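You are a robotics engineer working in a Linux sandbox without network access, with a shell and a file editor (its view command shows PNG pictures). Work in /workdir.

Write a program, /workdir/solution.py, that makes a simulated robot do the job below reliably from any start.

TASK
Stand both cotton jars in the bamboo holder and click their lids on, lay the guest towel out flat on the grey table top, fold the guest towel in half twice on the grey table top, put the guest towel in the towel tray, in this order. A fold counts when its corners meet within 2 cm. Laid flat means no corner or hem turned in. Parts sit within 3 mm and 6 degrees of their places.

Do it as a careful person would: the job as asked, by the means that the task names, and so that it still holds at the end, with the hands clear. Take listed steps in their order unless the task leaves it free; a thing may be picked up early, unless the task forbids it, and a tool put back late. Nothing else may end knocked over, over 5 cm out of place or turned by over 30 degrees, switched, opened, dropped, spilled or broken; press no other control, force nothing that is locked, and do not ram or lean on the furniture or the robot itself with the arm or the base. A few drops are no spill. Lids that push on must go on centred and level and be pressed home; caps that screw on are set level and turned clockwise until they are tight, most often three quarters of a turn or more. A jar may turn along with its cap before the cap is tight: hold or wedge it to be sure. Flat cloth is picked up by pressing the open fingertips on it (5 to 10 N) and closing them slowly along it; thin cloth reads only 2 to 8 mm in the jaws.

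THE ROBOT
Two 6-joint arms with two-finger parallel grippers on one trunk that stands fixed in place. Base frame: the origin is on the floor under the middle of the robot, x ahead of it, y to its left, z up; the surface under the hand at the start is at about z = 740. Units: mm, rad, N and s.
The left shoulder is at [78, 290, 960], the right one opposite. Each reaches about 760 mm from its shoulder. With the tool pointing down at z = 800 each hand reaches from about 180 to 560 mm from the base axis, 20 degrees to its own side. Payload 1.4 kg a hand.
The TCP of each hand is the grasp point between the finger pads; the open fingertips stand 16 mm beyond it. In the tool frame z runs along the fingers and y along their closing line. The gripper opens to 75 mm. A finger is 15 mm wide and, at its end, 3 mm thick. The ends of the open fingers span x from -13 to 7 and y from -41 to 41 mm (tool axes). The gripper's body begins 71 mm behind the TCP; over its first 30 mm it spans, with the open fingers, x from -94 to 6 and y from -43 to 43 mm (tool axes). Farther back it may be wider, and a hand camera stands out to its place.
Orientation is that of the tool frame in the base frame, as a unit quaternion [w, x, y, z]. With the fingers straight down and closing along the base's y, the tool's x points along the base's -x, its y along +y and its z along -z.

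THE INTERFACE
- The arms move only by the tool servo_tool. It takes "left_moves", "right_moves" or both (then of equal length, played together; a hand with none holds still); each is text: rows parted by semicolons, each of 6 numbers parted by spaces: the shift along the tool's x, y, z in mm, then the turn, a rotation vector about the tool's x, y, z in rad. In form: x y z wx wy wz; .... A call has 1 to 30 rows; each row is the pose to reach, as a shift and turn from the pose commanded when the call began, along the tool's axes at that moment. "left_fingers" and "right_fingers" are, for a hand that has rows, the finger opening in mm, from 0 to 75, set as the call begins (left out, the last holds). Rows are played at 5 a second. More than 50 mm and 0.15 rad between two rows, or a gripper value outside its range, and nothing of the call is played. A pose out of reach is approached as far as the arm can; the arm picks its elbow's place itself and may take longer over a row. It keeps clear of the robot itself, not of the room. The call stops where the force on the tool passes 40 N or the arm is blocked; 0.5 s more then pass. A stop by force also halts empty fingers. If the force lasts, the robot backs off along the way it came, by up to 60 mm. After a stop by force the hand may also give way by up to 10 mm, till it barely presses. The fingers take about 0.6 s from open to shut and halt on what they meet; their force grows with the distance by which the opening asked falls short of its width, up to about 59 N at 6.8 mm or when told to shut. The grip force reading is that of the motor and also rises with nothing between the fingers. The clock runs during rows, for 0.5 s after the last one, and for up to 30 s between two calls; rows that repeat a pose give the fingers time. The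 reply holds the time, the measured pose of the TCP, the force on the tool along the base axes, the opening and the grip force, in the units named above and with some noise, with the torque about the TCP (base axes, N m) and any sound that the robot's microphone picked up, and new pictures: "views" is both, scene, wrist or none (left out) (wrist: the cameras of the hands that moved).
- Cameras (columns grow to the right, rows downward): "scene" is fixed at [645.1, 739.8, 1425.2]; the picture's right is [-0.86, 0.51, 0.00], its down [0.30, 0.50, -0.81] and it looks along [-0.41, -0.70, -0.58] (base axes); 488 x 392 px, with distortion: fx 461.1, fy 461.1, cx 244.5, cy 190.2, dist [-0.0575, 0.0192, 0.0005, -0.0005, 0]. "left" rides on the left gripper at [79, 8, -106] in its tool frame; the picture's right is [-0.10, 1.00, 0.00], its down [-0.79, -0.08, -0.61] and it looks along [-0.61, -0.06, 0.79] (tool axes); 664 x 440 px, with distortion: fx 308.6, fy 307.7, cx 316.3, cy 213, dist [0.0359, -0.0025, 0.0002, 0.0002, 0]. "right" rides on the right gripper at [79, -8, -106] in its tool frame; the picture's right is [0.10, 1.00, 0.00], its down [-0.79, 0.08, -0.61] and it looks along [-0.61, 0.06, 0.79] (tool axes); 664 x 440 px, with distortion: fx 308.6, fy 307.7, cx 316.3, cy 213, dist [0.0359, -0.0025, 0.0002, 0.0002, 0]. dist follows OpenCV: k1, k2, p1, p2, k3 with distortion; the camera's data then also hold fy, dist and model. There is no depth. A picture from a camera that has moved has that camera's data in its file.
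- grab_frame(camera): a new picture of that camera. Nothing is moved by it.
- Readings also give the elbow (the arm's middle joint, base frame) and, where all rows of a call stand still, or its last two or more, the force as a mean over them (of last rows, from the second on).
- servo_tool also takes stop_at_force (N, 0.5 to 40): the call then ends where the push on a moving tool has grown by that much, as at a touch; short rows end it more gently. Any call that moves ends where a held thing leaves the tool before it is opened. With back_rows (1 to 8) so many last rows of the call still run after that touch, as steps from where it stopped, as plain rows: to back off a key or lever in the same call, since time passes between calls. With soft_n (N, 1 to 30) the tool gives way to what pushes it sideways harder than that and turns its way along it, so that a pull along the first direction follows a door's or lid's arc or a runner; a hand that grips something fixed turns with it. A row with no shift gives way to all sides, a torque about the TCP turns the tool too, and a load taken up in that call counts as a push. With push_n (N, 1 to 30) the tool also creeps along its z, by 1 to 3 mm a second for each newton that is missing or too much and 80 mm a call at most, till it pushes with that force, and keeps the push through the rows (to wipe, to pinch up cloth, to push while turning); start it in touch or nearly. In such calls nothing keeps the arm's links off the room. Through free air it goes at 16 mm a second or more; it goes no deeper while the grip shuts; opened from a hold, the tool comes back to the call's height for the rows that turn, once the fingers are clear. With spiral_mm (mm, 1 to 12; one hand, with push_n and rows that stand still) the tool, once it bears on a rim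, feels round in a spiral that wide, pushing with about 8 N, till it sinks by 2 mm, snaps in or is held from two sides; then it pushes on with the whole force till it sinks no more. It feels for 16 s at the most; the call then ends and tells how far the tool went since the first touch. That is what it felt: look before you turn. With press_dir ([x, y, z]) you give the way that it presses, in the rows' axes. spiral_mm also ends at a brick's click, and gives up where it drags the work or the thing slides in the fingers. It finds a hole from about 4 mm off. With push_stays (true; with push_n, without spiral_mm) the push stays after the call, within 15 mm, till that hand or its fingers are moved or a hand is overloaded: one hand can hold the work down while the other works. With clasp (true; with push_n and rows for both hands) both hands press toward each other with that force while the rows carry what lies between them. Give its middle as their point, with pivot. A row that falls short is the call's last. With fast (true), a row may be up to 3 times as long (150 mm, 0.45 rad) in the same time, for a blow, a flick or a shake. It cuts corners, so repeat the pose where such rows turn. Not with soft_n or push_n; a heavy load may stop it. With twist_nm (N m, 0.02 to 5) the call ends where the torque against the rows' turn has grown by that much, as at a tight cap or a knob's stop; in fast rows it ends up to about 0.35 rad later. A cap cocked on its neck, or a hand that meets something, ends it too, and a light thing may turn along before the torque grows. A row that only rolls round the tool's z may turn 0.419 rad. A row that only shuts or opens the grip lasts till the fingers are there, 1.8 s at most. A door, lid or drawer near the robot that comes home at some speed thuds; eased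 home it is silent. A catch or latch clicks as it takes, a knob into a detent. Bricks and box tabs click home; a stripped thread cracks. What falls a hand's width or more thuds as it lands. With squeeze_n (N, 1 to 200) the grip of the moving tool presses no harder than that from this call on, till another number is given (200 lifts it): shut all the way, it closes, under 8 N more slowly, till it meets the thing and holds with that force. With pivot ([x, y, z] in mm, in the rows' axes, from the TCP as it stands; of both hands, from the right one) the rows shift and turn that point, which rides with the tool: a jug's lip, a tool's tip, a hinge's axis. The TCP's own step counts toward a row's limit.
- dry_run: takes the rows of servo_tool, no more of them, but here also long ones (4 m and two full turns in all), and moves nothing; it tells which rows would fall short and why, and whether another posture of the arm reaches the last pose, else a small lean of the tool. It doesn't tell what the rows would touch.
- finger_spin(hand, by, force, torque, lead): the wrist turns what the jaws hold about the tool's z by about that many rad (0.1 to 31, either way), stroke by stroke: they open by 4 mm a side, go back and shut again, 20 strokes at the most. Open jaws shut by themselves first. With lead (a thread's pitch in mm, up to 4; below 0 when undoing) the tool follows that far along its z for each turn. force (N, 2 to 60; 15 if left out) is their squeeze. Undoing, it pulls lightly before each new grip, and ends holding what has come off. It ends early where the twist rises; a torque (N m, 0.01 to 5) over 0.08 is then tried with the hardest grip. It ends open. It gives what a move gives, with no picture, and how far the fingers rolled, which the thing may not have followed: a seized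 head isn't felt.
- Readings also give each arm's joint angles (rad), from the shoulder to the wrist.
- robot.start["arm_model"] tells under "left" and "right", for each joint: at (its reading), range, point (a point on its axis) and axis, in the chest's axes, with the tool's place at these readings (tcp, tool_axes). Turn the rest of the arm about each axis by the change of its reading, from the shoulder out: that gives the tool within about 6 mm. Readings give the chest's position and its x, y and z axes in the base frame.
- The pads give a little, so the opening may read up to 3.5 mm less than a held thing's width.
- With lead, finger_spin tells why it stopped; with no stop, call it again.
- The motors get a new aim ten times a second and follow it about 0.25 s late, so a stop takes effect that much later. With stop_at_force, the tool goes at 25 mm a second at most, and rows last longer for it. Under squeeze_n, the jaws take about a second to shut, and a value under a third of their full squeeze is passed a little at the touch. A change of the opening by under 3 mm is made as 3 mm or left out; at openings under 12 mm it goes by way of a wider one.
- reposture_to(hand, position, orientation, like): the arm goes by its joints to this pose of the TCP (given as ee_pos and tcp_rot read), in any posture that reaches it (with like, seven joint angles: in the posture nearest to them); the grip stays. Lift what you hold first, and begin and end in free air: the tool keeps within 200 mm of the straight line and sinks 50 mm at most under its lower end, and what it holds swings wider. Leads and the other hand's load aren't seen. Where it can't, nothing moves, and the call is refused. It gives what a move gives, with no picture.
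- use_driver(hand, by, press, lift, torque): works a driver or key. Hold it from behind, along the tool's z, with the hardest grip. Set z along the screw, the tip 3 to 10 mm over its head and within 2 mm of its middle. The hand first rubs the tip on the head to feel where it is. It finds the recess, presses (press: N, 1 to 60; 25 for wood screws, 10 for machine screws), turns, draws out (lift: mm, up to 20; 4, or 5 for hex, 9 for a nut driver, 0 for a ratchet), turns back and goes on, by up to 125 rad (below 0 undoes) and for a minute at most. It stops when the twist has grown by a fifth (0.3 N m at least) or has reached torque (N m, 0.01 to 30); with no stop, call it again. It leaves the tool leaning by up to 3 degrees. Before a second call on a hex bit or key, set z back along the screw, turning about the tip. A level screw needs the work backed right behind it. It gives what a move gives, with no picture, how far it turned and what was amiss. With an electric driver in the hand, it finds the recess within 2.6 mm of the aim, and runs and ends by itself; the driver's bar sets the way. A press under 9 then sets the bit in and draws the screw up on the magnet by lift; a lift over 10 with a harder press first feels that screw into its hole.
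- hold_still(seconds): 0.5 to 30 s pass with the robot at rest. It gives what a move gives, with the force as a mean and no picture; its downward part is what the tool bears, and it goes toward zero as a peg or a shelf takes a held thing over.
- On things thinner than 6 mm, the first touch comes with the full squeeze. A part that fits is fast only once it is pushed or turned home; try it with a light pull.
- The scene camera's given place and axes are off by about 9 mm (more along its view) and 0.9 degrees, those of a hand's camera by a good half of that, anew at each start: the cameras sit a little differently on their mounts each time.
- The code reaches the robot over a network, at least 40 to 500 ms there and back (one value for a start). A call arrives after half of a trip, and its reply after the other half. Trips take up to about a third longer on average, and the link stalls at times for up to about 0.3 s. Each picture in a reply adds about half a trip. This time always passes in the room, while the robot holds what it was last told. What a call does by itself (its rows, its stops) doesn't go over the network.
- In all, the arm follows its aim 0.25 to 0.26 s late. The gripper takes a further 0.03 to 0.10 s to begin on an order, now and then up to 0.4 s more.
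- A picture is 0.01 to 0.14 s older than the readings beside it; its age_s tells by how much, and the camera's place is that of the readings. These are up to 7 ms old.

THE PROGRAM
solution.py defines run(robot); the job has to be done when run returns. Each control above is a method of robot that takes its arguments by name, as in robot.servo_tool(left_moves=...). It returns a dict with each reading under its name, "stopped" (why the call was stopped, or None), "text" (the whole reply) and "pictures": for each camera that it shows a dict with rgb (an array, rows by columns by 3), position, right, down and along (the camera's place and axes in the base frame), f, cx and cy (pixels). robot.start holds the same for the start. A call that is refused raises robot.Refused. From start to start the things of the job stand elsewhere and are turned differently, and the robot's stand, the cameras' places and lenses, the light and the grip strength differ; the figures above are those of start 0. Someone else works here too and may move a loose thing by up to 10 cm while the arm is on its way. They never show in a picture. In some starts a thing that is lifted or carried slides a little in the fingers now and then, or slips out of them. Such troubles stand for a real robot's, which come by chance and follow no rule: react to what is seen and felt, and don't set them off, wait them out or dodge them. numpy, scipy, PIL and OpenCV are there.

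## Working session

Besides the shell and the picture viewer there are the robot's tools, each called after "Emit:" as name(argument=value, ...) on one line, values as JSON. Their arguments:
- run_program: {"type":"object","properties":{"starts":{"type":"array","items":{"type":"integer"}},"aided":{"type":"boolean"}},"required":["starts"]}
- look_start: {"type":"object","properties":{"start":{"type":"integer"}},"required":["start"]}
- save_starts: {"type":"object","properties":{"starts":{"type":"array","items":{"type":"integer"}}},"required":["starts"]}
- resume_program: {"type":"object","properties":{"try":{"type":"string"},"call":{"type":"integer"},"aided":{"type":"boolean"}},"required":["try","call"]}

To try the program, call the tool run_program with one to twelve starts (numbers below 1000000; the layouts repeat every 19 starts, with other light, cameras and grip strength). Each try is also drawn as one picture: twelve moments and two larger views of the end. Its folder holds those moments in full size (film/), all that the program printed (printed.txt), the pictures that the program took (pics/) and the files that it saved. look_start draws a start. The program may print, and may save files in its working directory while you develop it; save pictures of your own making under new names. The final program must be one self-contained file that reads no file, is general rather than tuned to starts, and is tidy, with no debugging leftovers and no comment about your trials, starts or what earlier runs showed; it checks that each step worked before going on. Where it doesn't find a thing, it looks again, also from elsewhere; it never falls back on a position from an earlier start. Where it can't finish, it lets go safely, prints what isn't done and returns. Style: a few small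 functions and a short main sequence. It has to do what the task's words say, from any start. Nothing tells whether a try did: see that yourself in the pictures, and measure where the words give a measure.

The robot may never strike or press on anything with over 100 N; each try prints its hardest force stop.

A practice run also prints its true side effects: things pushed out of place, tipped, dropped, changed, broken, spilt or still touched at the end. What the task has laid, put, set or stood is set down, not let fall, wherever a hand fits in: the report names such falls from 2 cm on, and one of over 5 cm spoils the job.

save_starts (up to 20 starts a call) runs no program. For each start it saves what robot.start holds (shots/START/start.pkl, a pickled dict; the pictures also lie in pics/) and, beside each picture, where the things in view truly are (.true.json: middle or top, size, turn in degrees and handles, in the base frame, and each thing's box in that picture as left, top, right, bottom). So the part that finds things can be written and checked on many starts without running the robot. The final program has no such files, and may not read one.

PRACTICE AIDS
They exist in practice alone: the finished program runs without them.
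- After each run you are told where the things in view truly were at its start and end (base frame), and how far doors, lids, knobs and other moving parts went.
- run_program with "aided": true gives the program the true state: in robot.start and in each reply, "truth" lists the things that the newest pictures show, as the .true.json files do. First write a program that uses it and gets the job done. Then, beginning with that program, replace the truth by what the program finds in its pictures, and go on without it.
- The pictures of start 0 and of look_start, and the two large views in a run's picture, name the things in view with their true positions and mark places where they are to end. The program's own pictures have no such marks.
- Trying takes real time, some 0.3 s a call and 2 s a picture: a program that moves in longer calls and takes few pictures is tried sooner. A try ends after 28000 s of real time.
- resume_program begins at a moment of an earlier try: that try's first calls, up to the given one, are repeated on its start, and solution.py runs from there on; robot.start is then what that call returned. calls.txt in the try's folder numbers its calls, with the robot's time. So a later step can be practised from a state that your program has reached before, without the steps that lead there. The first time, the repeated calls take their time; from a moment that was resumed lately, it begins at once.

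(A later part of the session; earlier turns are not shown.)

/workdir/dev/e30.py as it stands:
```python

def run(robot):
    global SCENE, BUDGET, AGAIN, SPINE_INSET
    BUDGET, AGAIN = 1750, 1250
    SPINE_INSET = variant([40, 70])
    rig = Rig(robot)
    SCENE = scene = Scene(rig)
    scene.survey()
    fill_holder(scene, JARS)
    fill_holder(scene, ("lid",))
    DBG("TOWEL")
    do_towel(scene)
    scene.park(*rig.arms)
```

View /workdir/tmp/v.png

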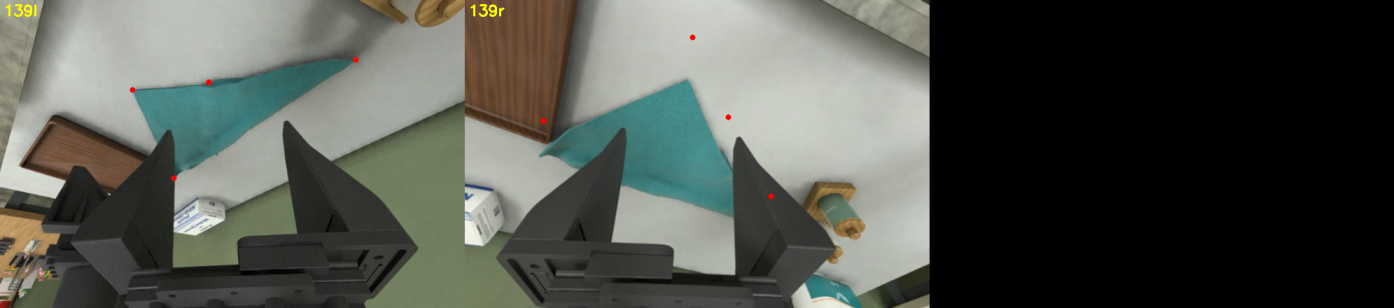

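```bash
cd /workdir; wc -l src/*.py dev/e30.py; cat src/p6_towel.py
```

```text
  247 src/p1_geometry.py
   87 src/p2_motion.py
  300 src/p3_vision.py
  308 src/p4_scene.py
  342 src/p5_jars.py
  693 src/p6_towel.py
   13 dev/e30.py
 1990 total


# ---------------------------------------------------------------- seeing the towel

LONG, SHORT = 412.0, 290.0
Corner = namedtuple("Corner", "flaw place inward")


def line_through(points):
    """The middle and direction of some points, and how far they stray from that line."""
    middle = points.mean(0)
    _, spread, axes = np.linalg.svd(points - middle, full_matrices=False)
    return middle, axes[0] * np.sign(axes[0] @ (points[-1] - points[0])), spread[1] / np.sqrt(len(points))


def crossing(point, direction, other, other_direction):
    return point + direction * ((other - point) @ left_of(other_direction)) / (direction @ left_of(other_direction))


class Cloth:
    """The towel's outline, anticlockwise in steps of 2 mm, as some views show it at a height over the table."""

    def __init__(self, views, near, height=3):
        self.views, self.grid = views, Grid(near, 480, 2)
        votes = evidence(views, "teal", self.grid, TABLE + height)
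        self.teal = cv2.morphologyEx((votes > 0).astype(np.uint8), cv2.MORPH_OPEN, np.ones((3, 3), np.uint8))
        rims = [rim[::-1, 0] * self.grid.cell + self.grid.places[0, 0]
                for rim in cv2.findContours(self.teal, cv2.RETR_EXTERNAL, cv2.CHAIN_APPROX_NONE)[0] if len(rim) > 40]
        if not rims:
            raise Failed("the towel is not to be seen")
        rim = max(rims, key=lambda rim: len(rim) - length(rim - near[:2]).min())
        rim = gaussian_filter1d(rim.astype(float), 1.2, axis=0, mode="wrap")
        run = np.r_[0, np.cumsum(length(np.roll(rim, -1, 0) - rim))]
        self.outline = np.stack([np.interp(np.arange(0, run[-1], 2), run[:-1], v, period=run[-1]) for v in rim.T], -1)
        self.middle = self.outline.mean(0)
        self.share = cv2.contourArea(self.outline.astype(np.float32)) / (LONG * SHORT)
        self.hidden = self.grid.read(cv2.dilate((votes == 0).astype(np.float32), np.ones((9, 9))), self.outline) > 0

    @cached_property
    def corners(self):
        """The places where the outline turns between two straight legs, those most like a towel's corner first."""
        outline = self.outline
        before, after = (unit(sign * (np.roll(outline, -18 * sign, 0) - outline)) for sign in (-1, 1))
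        bend = np.arctan2((left_of(before) * after).sum(1), (before * after).sum(1))
        corners = []
        for at in np.flatnonzero((bend == maximum_filter1d(bend, 25, mode="wrap")) & (bend > 0.7)):
            if np.take(self.hidden, at + np.arange(-10, 11), mode="wrap").any():
                continue
            legs = (at + np.array([np.arange(-30, -3), np.arange(4, 31)])) % len(outline)
            (one, coming, stray), (other, going, stray_too) = (line_through(outline[leg[~self.hidden[leg]]]) for leg in legs)
            angle = np.arctan2(left_of(coming) @ going, coming @ going)
            if 0.6 < angle < 2.7:
                place = crossing(one, coming, other, going)
                flaw = 3 * abs(angle - np.pi / 2) + stray + stray_too + 0.25 * length(outline - place).min()
                corners.append(Corner(flaw, place, unit(going - coming)))
        return sorted(corners, key=by_first)

    def corner_near(self, place, reach, flaw=np.inf):
        near = [corner for corner in self.corners if length(corner.place - place) < reach and corner.flaw < flaw]
        return min(near, key=lambda corner: length(corner.place - place), default=None)

    def box(self, away):
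        """The corners of the tightest rectangle round the towel: far left, far right, near left, near right."""
        box = cv2.boxPoints(cv2.minAreaRect(self.outline.astype(np.float32))).astype(float)
        box = box[np.argsort(-box @ away)]
        return np.vstack([pair[np.argsort(-pair @ left_of(away))] for pair in (box[:2], box[2:])])

    @cached_property
    def creases(self):
        """How much darker each cell is than those round it, as along the edge of a layer that lies on another."""
        total, weight = 0.0, 1e-6
        for view in self.views:
            light, seen = view.from_above(view.layers["light"], self.grid, TABLE + 8)
            total, weight = total + (1 - light / (cv2.GaussianBlur(light, (0, 0), 3) + 0.01)) * seen**4, weight + seen**4
        return total / weight

    def edge_shows(self, start, direction):
        """How plainly an edge, begun at a corner about along a direction, goes on over other cloth."""
        inner, best = cv2.erode(self.teal, np.ones((13, 13), np.uint8)), 0.0
        for angle in heading(direction) + np.linspace(-0.2, 0.2, 21):
            line = start + np.arange(40, 300, 2)[:, None] * toward(angle)
            line = line[self.grid.read(inner, line) > 0.5][:40]
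            if len(line) > 20:
                best = max(best, np.median(self.grid.read(self.creases, line)))
        return best


def look_at(scene, places, distance):
    """Views of {arm: place}, at once where the arms leave each other room."""
    poses = {arm: scene.viewpoint(arm, at_height(place, TABLE), distance) for arm, place in places.items()}
    poses = {arm: pose for arm, pose in poses.items() if pose is not None}
    if len(poses) == 2 and apart(poses) > 15:
        return scene.look(poses, room=90, fingers=75)
    views = []
    for arm, pose in poses.items():
        other = scene.rig.other(arm)
        if not holds(other):
            scene.park(other)
        if apart({arm: pose, other: None}) > 0:
            views += scene.look({arm: pose}, room=90, fingers=75)
    return views


def see_towel(scene, near, height=3):
    """Look at the towel with the free hands, from place to place, till all of its outline has been seen."""
    arms, tried = [arm for arm in scene.rig.arms if not holds(arm)], [near + 1000]
    aside = left_of(unit(near)) * 70 * (len(arms) - 1)
    views = look_at(scene, {arm: near + arm.side * aside for arm in arms}, 420)
    for _ in range(7):
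        cloth = Cloth(views, near, height)
        hidden = cloth.outline[cloth.hidden]
        hidden = hidden[length(hidden[:, None] - tried).min(1, initial=99) > 70]
        if len(arms) == 1:
            hidden = hidden[length(hidden - scene.rig.other(arms[0]).place[:2]) > 230]
        if not len(hidden):
            break
        tried.append(hidden[(length(hidden[:, None] - hidden) < 120).sum(1).argmax()])
        place = tried[-1] + 20 * unit(tried[-1] - cloth.middle)
        views += look_at(scene, {min(arms, key=lambda arm: arm.distance(place)): place}, 400)
    SHOW(views, cloth)
    return cloth


# ---------------------------------------------------------------- gripping and carrying cloth

CLOTH_TILTS = np.radians([0, 6, 12, -8, 18, -16, 24, -24, 30, 36, 42, 47, 54, 60, 67, 75, 82, 90])
PINCH_INSET, PINCH_OPENING = 45.0, 60
# To take so many layers by their edge: how far from it they are pinned, the openings, the most roll, the
# force on the table (a fingertip that is pressed hard sticks, so long sweeps are light), and the edge's height.
BITES = {1: (20, [38, 0], 0.1, 13, 3), 2: (35, [52, 39, 26, 0], 0.3, 7, 14), 4: (45, [62, 49, 36, 23, 0], 0.5, 7, 16)}
# A grip shuts in steps, each with its pose and opening. One on an edge has the hand's yaw and tilt, that edge's
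# place and height, the way into the cloth, and the way and distance from the nearer corner.
Grip = namedtuple("Grip", "cost poses openings force yaw tilt edge height inward aside", defaults=[None] * 9)
NO_GRIP = Grip(np.inf)


def fingertips(pose):
    return carry(pose, [-4.6 * np.tanh(10 * pose[2, 0]), 0, 16])


def tips_at(place, rotation):
    return frame(place - fingertips(frame(rotation=rotation)), rotation)


def holds(arm):
    return 1.2 < arm.opening < 25


def apart(poses):
    """How much room there is to spare between the two arms at {arm: pose, or None as it stands}."""
    one, other = (arm.body(pose) for arm, pose in poses.items())
    return length(one[:, None] - other).min() - 105


def possible(scene, arm, pose, opening=10):
    """Whether a pose is in reach and has room; the fingertips may be on the table or in the tray."""
    tray = scene.one("tray")
    within = outside("tray", carry(inverse(tray.pose), fingertips(pose))) < -8 - opening / 2
    return arm.slack(pose) > 0.06 and scene.room(arm, shifted(pose, 12 * UP), opening, [tray] * int(within)) > 9


def carrying(scene, arm, place, grip=None):
    """The most upright pose with the shut fingertips at a place; an edge that they hold is kept level if it can be."""
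    bearing = arm.bearing(place)
    spin = 0 if grip is None else grip.yaw - bearing

    def cost(lean):
        slant = 0 if grip is None else abs(np.sin(lean[0]) * np.cos(spin - lean[1]) - np.sin(grip.tilt))
        return abs(lean[0]) + abs(lean[1]) / 6 + 2 * slant

    leans = sorted(itertools.product(CLOTH_TILTS, (0, 0.5, -0.5, 1, -1, 1.5, -1.5)), key=cost)
    poses = (tips_at(place, aimed(bearing + swerve, tilt, spin - swerve)) for tilt, swerve in leans)
    return next((pose for pose in poses if possible(scene, arm, pose)), None)


def slant(grip, pose):
    """How far from level the edge is that a grip has taken, with the hand at a pose."""
    return np.inf if pose is None else abs(np.arcsin(pose[2, 0]) + grip.tilt)


def plan_pinch(scene, arm, place):
    """The easiest way to pinch up the top layer at a place."""
    best = NO_GRIP
    for swerve in sorted(np.radians(np.arange(-75, 76, 15)), key=abs):
        if abs(swerve) >= best.cost:
            break
        poses = (tips_at(at_height(place, TABLE + 1), aimed(arm.bearing(place) + swerve, tilt)) for tilt in CLOTH_TILTS)
        pose = next((pose for pose in poses if possible(scene, arm, pose, PINCH_OPENING)), None)
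        if pose is not None:
            cost = abs(swerve) + 2 * np.arccos(-pose[2, 2]) ** 2
            best = min(best, Grip(cost, [pose, pose], [PINCH_OPENING, 0], 9), key=by_first)
    return best


def plan_bite(scene, arm, corner, aside, inward, layers):
    """The ways to take cloth by its edge, beside a corner, most upright first.

    The inner finger pins the cloth, and the hand rolls so that the outer one sweeps along the table and under it.
    """
    (bite, openings, most, force, height), edge, rise = BITES[layers], corner + aside, 0.5 + 2.8 * layers
    pin = at_height(edge + bite * inward, TABLE - 1.5 + rise)
    widths = np.maximum(openings, 2.7 * layers)
    rolls = np.arcsin(np.minimum(rise / widths, most))
    sides = sorted((left_of(inward), -left_of(inward)), key=lambda side: -side @ toward(arm.bearing(edge)))
    for tilt, side in itertools.product(CLOTH_TILTS[:12], sides):
        poses = (tips_at(pin - width / 2 * at_height(np.cos(roll) * inward, np.sin(roll)),
                         turn(at_height(-roll * left_of(inward), 0)) @ aimed(heading(side), tilt))
                 for width, roll in zip(widths, rolls))
        grip = Grip(abs(tilt), list(poses), openings, force, heading(side), tilt, edge, height, inward, aside)
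        if fits(scene, arm, grip):
            yield grip


def fits(scene, arm, grip):
    return all(possible(scene, arm, grip.poses[step], max(10, grip.openings[step])) for step in (0, -1))


def aim_again(view, grip):
    """A grip on an edge, moved to where a close view shows that edge and its corner; None if they aren't there."""
    cloth, inset = Cloth([view], grip.edge, grip.height), length(grip.aside)
    axes = np.array([unit(grip.aside), grip.inward])
    rim = (cloth.outline[~cloth.hidden] - grip.edge) @ axes.T
    near = rim[length(rim + [inset, 0]) < 50]
    side = near[near[:, 1] < near[near.sum(1).argmin(), 1] + 15, 0].min() + inset if len(near) > 20 else 0
    side *= abs(side) < 25
    edge = rim[(abs(rim[:, 0] - side) < 7) & (abs(rim[:, 1]) < 45), 1]
    DBG("aim", view.arm.name, np.array([side, np.median(edge) if len(edge) else np.nan]), "corner", grip.edge - grip.aside)
    if not len(edge):
        return None
    shift = [side, np.median(edge)] @ axes
    return grip._replace(poses=[shifted(pose, at_height(shift, 0)) for pose in grip.poses])


def grasp(scene, grips):
    """Press the open fingertips down at {arm: grip}, shut them and lift a little; tell whether all hold cloth."""
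    rig, first, overs = scene.rig, next(iter(grips.values())), {}
    for arm, grip in grips.items():
        poses = [raised(backed(grip.poses[0], back), grip.poses[0][2, 3] + 90) for back in (90, 45, 0)]
        overs[arm] = next((pose for pose in poses if possible(scene, arm, pose, grip.openings[0])), poses[-1])
    scene.go(overs, room=80, fingers=first.openings[0])
    if first.edge is not None:
        grips = {view.arm: aim_again(view, grips[view.arm]) for view in rig.views(*grips)}
        if any(grip is None for grip in grips.values()):
            return False
    rig.move({arm: [shifted(grip.poses[0], z * UP) for z in (25, 12, 6, 2)] for arm, grip in grips.items()}, 22, touching=True)
    rig.move({arm: [arm.pressing(shifted(arm.pose, -2 * UP), 9)] for arm in grips}, step=6, touching=True)
    sunk = {arm: UP * (fingertips(arm.pose) - fingertips(grip.poses[0])) for arm, grip in grips.items()}
    if first.edge is not None: DBG("  pressed", *["%s %s" % (sunk[a][2:], a.force) for a, g in grips.items()])
    for step, opening in list(enumerate(first.openings))[1:]:
        ways = {arm: [arm.pressing(shifted(grip.poses[step], sunk[arm]), grip.force)] for arm, grip in grips.items()}
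        if rig.move(ways, 10 if len(first.openings) == 2 else 7, rest=0 if opening else 4, fingers=opening, squeeze_n=40, touching=True):
            DBG("JAM", step, rig.reply["stopped"][:70])
            rig.move(ways, rest=4, fingers=opening, touching=True)
        if first.edge is not None: DBG("  step", opening, *["%s %s" % (fingertips(a.pose) - fingertips(g.poses[step]), a.force) for a, g in grips.items()])
    rig.move({arm: [shifted(grip.poses[-1], 25 * UP)] for arm, grip in grips.items()}, step=12)
    DBG("lifted", *["%s tilt %.0f op %.1f" % (a.name, np.degrees(np.arccos(-g.poses[0][2, 2])), a.opening) for a, g in grips.items()], TRUE(*grips))
    return all(holds(arm) for arm in grips)


def bring(scene, ways, grips=None, step=30, **options):
    """Move the fingertips, with what they hold, in straight lines through {arm: [place, ...]}."""
    ways, poses = {arm: np.vstack([fingertips(arm.aim), way]) for arm, way in ways.items()}, {}
    pieces = int(max(length(np.diff(way, axis=0)).max() for way in ways.values()) / 110) + 1
    for arm, way in ways.items():
        poses[arm] = [arm.aim]
        for place in np.linspace(way[:-1], way[1:], pieces + 1)[1:].swapaxes(0, 1).reshape(-1, 3):
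            pose = carrying(scene, arm, place, grips and grips[arm])
            poses[arm].append(poses[arm][-1] if pose is None else pose)
            if pose is None: DBG("no pose", arm.name, place)
    if scene.rig.move({arm: way[1:] for arm, way in poses.items()}, step, **options):
< truncated lines 280-410 >
...if pinch_first(scene, [{two: spot_on(corner)} for corner in corners]) else None


def spread_from_peak(scene, station, cloth, held):
    """The towel lies doubled along its diagonal: spread it by the upper free corner and that one's far neighbour."""
    choices = []
    for peak in cloth.corners:
        other = held[length(held - peak.place).argmax()]
        if peak.flaw < 5 and off_segment(peak.place, *held) > 110:
            leg = max((about_z(angle)[:2, :2] @ peak.inward for angle in (-np.pi / 4, np.pi / 4)),
                      key=lambda leg: leg @ (other - peak.place))
            corner = cloth.corner_near(other, 75)
            places = sorted([spot_on(peak), other if corner is None else spot_on(corner)],
                            key=lambda place: -place @ left_of(station.away))
            DBG("peak", peak.place, peak.flaw, "shows %.3f" % cloth.edge_shows(peak.place, leg))
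            choices.append((peak.flaw - 200 * cloth.edge_shows(peak.place, leg), dict(zip(scene.rig.arms, places))))
    return spread(scene, station) if pinch_first(scene, [choice for _, choice in sorted(choices, key=by_first)]) else None


def near_hem(cloth, station):
    """The ends of the towel's near side, if that is long and straight and the towel lies mostly open behind it."""
    box = cloth.box(station.away)
    along = unit(box[3] - box[2])
    course = unit(np.roll(cloth.outline, -3, 0) - np.roll(cloth.outline, 3, 0))
    side = cloth.outline[(course @ along > 0.85) & ((cloth.outline - box[2]) @ left_of(along) < 45)]
    if cloth.share < 0.55 or len(side) < 140 or np.ptp(side @ along) < 325:
        return None
    ends = side[[(side @ along).argmin(), (side @ along).argmax()]]
    corners = [cloth.corner_near(end, 15, 4) for end in ends]
    return np.array([end if corner is None else corner.place for end, corner in zip(ends, corners)])


def shake(rig):
    """Shake out the towel that hangs from both hands."""
    rig.play({arm: [shifted(arm.aim, z * UP) for z in (55, 55, -15, -15, 55, 55, -15, -15, 0, 0, 0)] for arm in rig.arms}, fast=True)


def spread_from_hem(scene, station, ends):
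    """Take the near hem by its ends, let the towel hang out and lay it down again; tell whether that was done."""
    span = length(ends[1] - ends[0]) - 2 * GRIP_INSET
    ways = {arm: laying_way(station, arm, span) for arm in scene.rig.arms}
    grips = plan_hem(scene, ends, {arm: way[[0, -1]] for arm, way in ways.items()}, station.away)
    if grips is None:
        along = unit(ends[1] - ends[0])
        places = [end + 32 * (arm.side * along + left_of(along)) for arm, end in zip(scene.rig.arms, ends)]
        return pinch_first(scene, [dict(zip(scene.rig.arms, places))]) and spread(scene, station)
    if grasp(scene, grips):
        bring(scene, {arm: way[:1] for arm, way in ways.items()}, grips, rest=2)
        DBG("hanging", HANG(), TRUE(*ways))
        shake(scene.rig)
        DBG("shaken", HANG(), TRUE(*ways), NEWS())
        bring(scene, ways, grips)
        release(scene, *ways)


def flat_corners(cloth, station):
    """The towel's four corners, if it lies flat with its long sides across."""
    corners = [cloth.corner_near(place, 30, 4.5) for place in cloth.box(station.away)]
    if any(corner is None for corner in corners):
        return None
    places = np.array([corner.place for corner in corners])
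    sides = length(places[[0, 2, 0, 1]] - places[[1, 3, 2, 3]])
    DBG("sides", sides, "share %.2f" % cloth.share, places.round().tolist())
    return places if cloth.share > 0.94 and (abs(sides - [LONG, LONG, SHORT, SHORT]) < [20, 20, 14, 14]).all() else None


def hands_off(scene):
    """Set down whatever cloth the hands still hold, and take them off it."""
    arms = [arm for arm in scene.rig.arms if holds(arm)]
    if arms:
        bring(scene, {arm: [at_height(fingertips(arm.pose), TABLE + 30)] for arm in arms})
    arms = [arm for arm in scene.rig.arms if arm.opening < 25]
    if arms:
        release(scene, *arms, opening=50)


def lay_flat(scene, station, near):
    """Spread the towel till it lies flat where it can be folded, and tell its corners."""
    held, hem_tries = None, 0
    for count in range(ROUNDS):
        hands_off(scene)
        cloth = see_towel(scene, near); LIMIT()
        corners, ends = flat_corners(cloth, station), near_hem(cloth, station)
        DBG("ROUND", count, "share %.2f" % cloth.share, "hem", ends is not None and ends.round().tolist())
        if corners is not None and plan_folds(scene, corners):
            return corners
        if ends is not None and hem_tries < 6:
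            spread_from_hem(scene, station, ends)
            held, hem_tries = None, hem_tries + 1
        elif held is not None and length(held[0] - held[1]) > 365:
            spread_from_peak(scene, station, cloth, held)
            held = None
        else:
            held, hem_tries = spread_from_heap(scene, station, cloth, count == 0), 0
        near = station.middle
    raise Failed("the towel would not lie flat")


# ---------------------------------------------------------------- folding the towel and putting it away

ROUNDS = 40
# A fold: how far from its corner the end is held, how high it is lifted, how far that draws the other end
# nearer, and the way down to that end in two stages, each after a look: how far short of it, and how high.
Fold = namedtuple("Fold", "inset top draw stages")
FIRST = Fold(GRIP_INSET, 165, 100, [[(115, 140), (60, 95), (32, 60)], [(10, 30), (0, 14)]])
SECOND = Fold(70, 230, 110, [[(192, 190), (132, 140), (77, 85)], [(42, 50), (22, 24)]])
# The inner layer of the second fold comes out longer, so the first fold sets it back by so much at the end
# that will be lifted, and forward by so much at the other.
SET_BACK, SET_FORWARD = 15, 8
SPINE_INSET = 55
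# The hand's way when it lays the folded towel in the tray: how far from the tray's middle, and how high.
TRAY_WAY = np.array([(135, 250), (130, 195), (55, 140), (-20, 60), (-65, 22)])
Move = namedtuple("Move", "cost arm grip goal")


def corner_again(view, place, height):
    """Where a corner is now, as one view shows it near where it should be; None if it isn't there."""
    corner = Cloth([view], place, height).corner_near(place, 60, 6)
    DBG("again", view.arm.name, place, corner and (corner.place - place, round(corner.flaw, 1)))
    return corner and corner.place


def plan_folds(scene, corners):
    """The grips for the first fold, and the way that the second one will go; None if either is out of reach."""
    away = left_of(unit(corners[3] - corners[2]))
    goals = {arm: [at_height(end - arm.side * GRIP_INSET * left_of(away) + deep * away, TABLE + height)
                   for deep, height in ((0, FIRST.top), (SHORT - FIRST.draw, 14))]
             for arm, end in zip(scene.rig.arms, corners[2:])}
    first = plan_hem(scene, corners[2:], goals, away)
    second = first and plan_second_fold(scene, np.r_[corners[2:] + (SHORT - FIRST.draw) * away, corners[2:] + 40 * away])
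    return second and (first, second.grip.inward)


def fold_once(scene, corners):
    """Lift the near hem, which draws the far one nearer, and lay it on that; tell the second fold's way, or None."""
    arms = scene.rig.arms
    grips, onward = plan_folds(scene, corners)
    if not grasp(scene, grips):
        return None
    bring(scene, {arm: [at_height(grip.edge, TABLE + FIRST.top)] for arm, grip in grips.items()}, grips, step=18)
    far = corners[:2] + FIRST.draw * unit(corners[2:] - corners[:2])
    for stage in FIRST.stages:
        DBG("stage", TRUE(*arms))
        far = [corner_again(view, place, 3) for view, place in zip(scene.rig.views(*arms), far)]
        if any(place is None for place in far):
            return None
        along = unit(far[1] - far[0])
        goals = [end + arm.side * FIRST.inset * along - in_jaws(arm) * left_of(along)
                 + (SET_BACK if arm.side * along @ onward > 0 else SET_FORWARD) * onward for arm, end in zip(arms, far)]
        bring(scene, {arm: [at_height(goal - short * left_of(along), TABLE + height) for short, height in stage]
                      for arm, goal in zip(arms, goals)}, grips, step=15)
    DBG("over", TRUE(*arms))
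    brought = all(holds(arm) for arm in arms)
    release(scene, *arms)
    return onward if brought else None


def in_jaws(arm):
    """How much of a hem lies beyond the fingertips; it is more when they hold it doubled."""
    return 8 if arm.opening < 3 else 28


def plan_second_fold(scene, strip, onward=np.zeros(2)):
    """The easiest way to lay one end of a strip, given by its corners with the hems' first, on the other."""
    plans = []
    for start, end in (strip[:2], strip[1::-1]):
        along = unit(end - start)
        across = left_of(along) * np.sign(left_of(along) @ (strip[2] - strip[0]))
        goal = end - SECOND.draw * along
        lift = along @ onward >= 0 and plan_lift(scene, goal - LONG / 2 * along, across, along)
        for arm in scene.rig.arms if lift else ():
            for grip in itertools.islice(plan_bite(scene, arm, start, SECOND.inset * across, along, 2), 5):
                top, end = (carrying(scene, arm, at_height(place + grip.aside, TABLE + height), grip)
                            for place, height in ((start + 40 * along, SECOND.top), (goal - 22 * along, 24)))
                if top is None or end is None:
                    break
                plans.append(Move(np.arccos(-end[2, 2]) + 2 * slant(grip, end) + lift.cost, arm, grip, goal))
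    return min(plans, key=by_first, default=None)


def fold_again(scene, strip, onward):
    """Lay one end of the folded towel on the other; tell whether it got there."""
    plan = plan_second_fold(scene, strip, onward)
    if plan is None:
        DBG("no second fold")
        return False
    rig, (_, arm, grip, goal) = scene.rig, plan
    scene.park(rig.other(arm))
    if not grasp(scene, {arm: grip}):
        return False
    bring(scene, {arm: [at_height(grip.edge + ahead * grip.inward, TABLE + height)
                        for ahead, height in ((25, 100), (40, SECOND.top))]}, {arm: grip}, step=18)
    for stage in SECOND.stages:
        DBG("stage", arm.opening, TRUE(arm))
        seen = corner_again(rig.views(arm)[0], goal, 14)
        goal = goal if seen is None else seen
        bring(scene, {arm: [at_height(goal + grip.aside - short * grip.inward, TABLE + height)
                            for short, height in stage]}, {arm: grip}, step=15)
    DBG("over", arm.opening, TRUE(arm), 'tilt %.0f' % np.degrees(np.arccos(-arm.pose[2, 2])))
    brought = holds(arm)
    release(scene, arm, opening=34)
    return brought


def neat(cloth, away, size):
    """The corners of the rectangle round the folded towel, if it fills that and has about a size."""
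    box = cloth.box(away)
    sides = np.sort(length(box[0] - box[1:3]))[::-1]
    fill = cloth.share * LONG * SHORT / sides.prod()
    DBG("box", box.round().tolist(), sides, "fill %.2f" % fill, REL(away))
    return box if fill > 0.85 and (abs(sides - size) < [22, 17]).all() else None


def fold_twice(scene, station, corners):
    """Fold the flat towel twice, looking at each fold; tell a corner of its spine and the two ways from there."""
    onward = fold_once(scene, corners)
    if onward is None:
        return None
    DBG("FOLD1")
    strip = neat(see_towel(scene, corners[2:].mean(0) + 115 * station.away, 8), station.away, (428, 150))
    if strip is None or not fold_again(scene, strip, onward):
        return None
    DBG("FOLD2")
    box = neat(see_towel(scene, strip.mean(0), 12), station.away, (212, 152))
    CLOSE(box, onward, station.away)
    if box is None:
        return None
    end = int(onward @ (box[1] - box[0]) < 0)
    return box[end], unit(box[end + 2] - box[end]), unit(box[1 - end] - box[end])


def into_tray(scene, arm, grip):
    """The best way to lay the folded towel in the tray: its cost, the grip as it is turned for that, and the places."""
    tray, ways = scene.one("tray"), []
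    for lie in (tray.pose[:2, 1], -tray.pose[:2, 1]):
        turned = grip._replace(yaw=grip.yaw + heading(lie) - heading(grip.inward))
        aside = left_of(lie) * (left_of(grip.inward) @ grip.aside) * (1 - SHORT / 4 / SPINE_INSET)
        places = np.c_[tray.place[:2] + aside + TRAY_WAY[:, :1] * lie, TABLE + TRAY_WAY[:, 1]]
        poses = [carrying(scene, arm, place, turned) for place in places[::2]]
        if all(pose is not None for pose in poses):
            ways.append((np.arccos(-poses[-1][2, 2]) + 2 * slant(grip, poses[-1]), turned, places))
    return min(ways, key=by_first, default=None)


def plan_lift(scene, corner, across, inward):
    """The hand and grip that take the folded towel by its spine and can lay it in the tray."""
    arm = min(scene.rig.arms, key=lambda arm: arm.distance(scene.one("tray").place))
    for grip in itertools.islice(plan_bite(scene, arm, corner, SPINE_INSET * across, inward, 4), 4):
        way = into_tray(scene, arm, grip)
        if way and carrying(scene, arm, at_height(grip.edge + 80 * inward, TABLE + 250), grip) is not None:
            return Move(grip.cost + way[0], arm, grip, None)
    return None


def put_away(scene, corner, across, inward):
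    """Carry the folded towel into the tray; tell whether it lies there, within the rim and still folded."""
    tray = scene.one("tray")
    scene.search(tray)
    plan = plan_lift(scene, corner, across, inward)
    if plan is None:
        DBG("no lift")
        return False
    rig, (_, arm, grip, _) = scene.rig, plan
    scene.park(rig.other(arm))
    if not grasp(scene, {arm: grip}):
        return False
    bring(scene, {arm: [at_height(grip.edge + ahead * inward, TABLE + height)
                        for ahead, height in ((60, 100), (80, 250))]}, {arm: grip}, step=18)
    DBG("hanging", arm.opening, TRUE(arm))
    _, grip, places = into_tray(scene, arm, grip)
    rig.move({arm: arm.swing(arm.aim, carrying(scene, arm, places[0], grip))}, step=22, rest=4)
    bring(scene, {arm: places[1:]}, {arm: grip}, step=15)
    DBG("down", arm.opening, TRUE(arm))
    release(scene, arm, opening=60)
    DBG("TRAY")
    cloth = see_towel(scene, tray.place[:2], 18)
    beyond = outside("tray", carry(inverse(tray.pose), np.insert(cloth.outline, 2, 0, -1))).max()
    DBG("beyond", beyond)
    return neat(cloth, tray.pose[:2, 0], (212, 152)) is not None and beyond < 0


def do_towel(scene):
    """Flatten and fold the towel and put it in the tray, beginning anew wherever a step comes out wrong."""
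    heap = scene.one("towel")
    scene.things.remove(heap)
    near = heap.place[:2]
    for _ in range(8):
        station = find_station(scene)
        spine = fold_twice(scene, station, lay_flat(scene, station, near))
        if spine and put_away(scene, *spine) and ENOUGH():
            return
        near = scene.one("tray").place[:2] if spine else station.middle
    raise Failed("the towel would not fold neatly")
```

```bash
cd /workdir; sed -n 276,414p src/p6_towel.py
```

```text
    scene.rig.stay(arms, 3, fingers=opening)
    scene.rig.move({arm: [shifted(arm.pose, 30 * UP), shifted(arm.pose, 75 * UP)] for arm in arms}, step=15)
    DBG("released", TRUE())


# ---------------------------------------------------------------- laying the towel out

Station = namedtuple("Station", "middle away")
GRIP_INSET = 13.0
# The hands' way when they lay the hanging towel down: how far from the station's middle, and how high.
LAY = np.array([(-215, 312), (-185, 278), (-70, 226), (20, 156), (90, 60), (124, 10)])


def station_points(station, across, deep):
    """A place by its distances to the left of the station's middle and away from the robot."""
    return station.middle + np.multiply.outer(across, left_of(station.away)) + np.multiply.outer(deep, station.away)


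def laying_way(station, arm, span):
    places = np.maximum(station_points(station, arm.side * span / 2, LAY[:, 0]), [200, -np.inf])
    return np.c_[places, TABLE + LAY[:, 1]]


def plan_hem(scene, ends, goals, away):
    """Grips for both hands near the ends of a hem, by which it can be brought to {arm: places}, facing a way."""
    along, grips = unit(ends[1] - ends[0]), {}
    for arm, end in zip(scene.rig.arms, ends):
        for grip in itertools.islice(plan_bite(scene, arm, end, arm.side * GRIP_INSET * along, left_of(along), 1), 4):
            grips[arm] = grip._replace(yaw=grip.yaw + heading(away) - heading(grip.inward))
            if all(carrying(scene, arm, place, grips[arm]) is not None for place in goals[arm]):
                break
        else:
            return None
    return grips


def find_station(scene):
    """Where on the table the towel can lie flat, with every step of the work in reach."""
    middles, options = Grid((400, -100), 400, 15).places.reshape(-1, 1, 2), []
    across, deep = (v.ravel() for v in np.meshgrid(np.linspace(-1, 1, 11) * LONG / 2, np.linspace(-1, 1, 9) * SHORT / 2))
    corners = np.array([1, -1, 1, -1]) * LONG / 2, np.array([1, 1, -1, -1]) * SHORT / 2
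    feet = np.array([arm.foot[:2] for arm in scene.rig.arms * 2])
    for yaw in np.radians(np.arange(-60, 41, 10)):
        area, held = (station_points(Station(middles, toward(yaw)), *places) for places in ((across, deep), corners))
        free = [scene.inside_table(area).min(1) - 5]
        for thing, keep in ((scene.one("tray"), 10), (scene.one("holder"), 25)):
            free.append(outside(thing.kind, carry(inverse(thing.pose), np.insert(area, 2, 0, -1))).min(1) - keep)
        near = [np.maximum(held[..., 0] - 245, -held[..., 1] - 520).min(1), (640 - length(held - feet).max(1)) / 4]
        cost = np.log(np.exp(-np.clip(free + near, -200, 200) / 15).sum(0))
        options += [(cost[k], Station(middles[k, 0].astype(float), toward(yaw)))
                    for k in np.argsort(cost + 99 * (np.min(free, 0) < -6))[:12] if np.min(free, 0)[k] >= -6]
    for cost, station in sorted(options, key=by_first):
        flat = station_points(station, *corners)
        ways = {arm: laying_way(station, arm, LONG - 2 * GRIP_INSET)[[0, -1]] for arm in scene.rig.arms}
        if (all(plan_hem(scene, flat[2:] + off * station.away, ways, station.away) for off in (-10, 20))
                and plan_folds(scene, flat)):
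            DBG("station", -15 * cost, station.middle, np.degrees(heading(station.away)))
            return station
    raise Failed("there is no room on the table to lay the towel out")


def pinch_first(scene, choices):
    """Pinch the towel at the first of some {arm: place} that is in reach, pressing harder if it comes up empty."""
    for choice in choices:
        grips = {arm: plan_pinch(scene, arm, place) for arm, place in choice.items()}
        if max(grip.cost for grip in grips.values()) < np.inf:
            poses = {arm: grips[arm].poses[0] if arm in grips else None for arm in scene.rig.arms}
            scene.park(*[arm for arm in poses if arm not in grips and not holds(arm)])
            if apart(poses) < 0:
                continue
            return grasp(scene, grips) or grasp(scene, {arm: grip._replace(force=15) for arm, grip in grips.items()
                                                        if not holds(arm)})
    return False


def spot_on(corner):
    return corner.place + PINCH_INSET * corner.inward


def trail(scene, station, arm):
    """Lift the towel by what one hand holds, and draw it out across the station."""
    end = station_points(station, arm.side * (LONG / 2 + 10), -40)
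    starts = [station_points(station, -arm.side * across, -40) for across in range(280, -200, -20)]
    start = next(place for place in starts if scene.gap(at_height(place, TABLE)[None]) > 80
                 and carrying(scene, arm, at_height(place, TABLE + 490)) is not None)
    bring(scene, {arm: [at_height((arm.place[:2] + start) / 2, TABLE + 300), at_height(start, TABLE + 490)]}, rest=2)
    bring(scene, {arm: [at_height(end, TABLE + max(40, 490 - length(start - end)))]})
    DBG("trailed", arm.opening, TRUE(arm))


def span_of(arms):
    return length(fingertips(arms[0].pose) - fingertips(arms[1].pose))


def spread(scene, station):
    """Lift the towel by both hands, stretch it between them and lay it down; tell where they let go."""
    arms = scene.rig.arms
    span = max(span_of(arms) - 20, 220)
    bring(scene, {arm: laying_way(station, arm, span)[:1] for arm in arms})
    while span < 490 and span - span_of(arms) < 20 and all(holds(arm) for arm in arms):
        span += 35
        bring(scene, {arm: laying_way(station, arm, span)[:1] for arm in arms}, step=12)
    span = span_of(arms)
    DBG("taut", span, [a.opening for a in arms], TRUE(*arms))
    bring(scene, {arm: laying_way(station, arm, span) for arm in arms})
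    held = np.array([fingertips(arm.pose)[:2] for arm in arms])
    release(scene, *arms, opening=50)
    return held


def spread_from_heap(scene, station, cloth, first):
    """Hang the towel by one corner, take what then trails last, which is a corner too, and spread it by both."""
    def promise(corner):
        return corner.flaw if corner.flaw < 2.5 and not first else 15 - length(corner.place - cloth.middle) / 30

    spots = [spot_on(corner) for corner in sorted(cloth.corners, key=promise)] + [cloth.middle]
    if not pinch_first(scene, [{arm: place} for place in spots
                               for arm in sorted(scene.rig.arms, key=lambda arm: arm.distance(place))]):
        return None
    one, two = sorted(scene.rig.arms, key=holds, reverse=True)
    trail(scene, station, one)
    if not holds(one):
        return None
    cloth = see_towel(scene, station_points(station, two.side * 110, -40))
    corners = sorted(cloth.corners, key=lambda corner: corner.flaw - length(corner.place - one.place[:2]) / 12)
    return spread(scene, station) if pinch_first(scene, [{two: spot_on(corner)} for corner in corners]) else None


def spread_from_peak(scene, station, cloth, held):
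    """The towel lies doubled along its diagonal: spread it by the upper free corner and that one's far neighbour."""
    choices = []
    for peak in cloth.corners:
        other = held[length(held - peak.place).argmax()]
        if peak.flaw < 5 and off_segment(peak.place, *held) > 110:
            leg = max((about_z(angle)[:2, :2] @ peak.inward for angle in (-np.pi / 4, np.pi / 4)),
                      key=lambda leg: leg @ (other - peak.place))
            corner = cloth.corner_near(other, 75)
            places = sorted([spot_on(peak), other if corner is None else spot_on(corner)],
                            key=lambda place: -place @ left_of(station.away))
```

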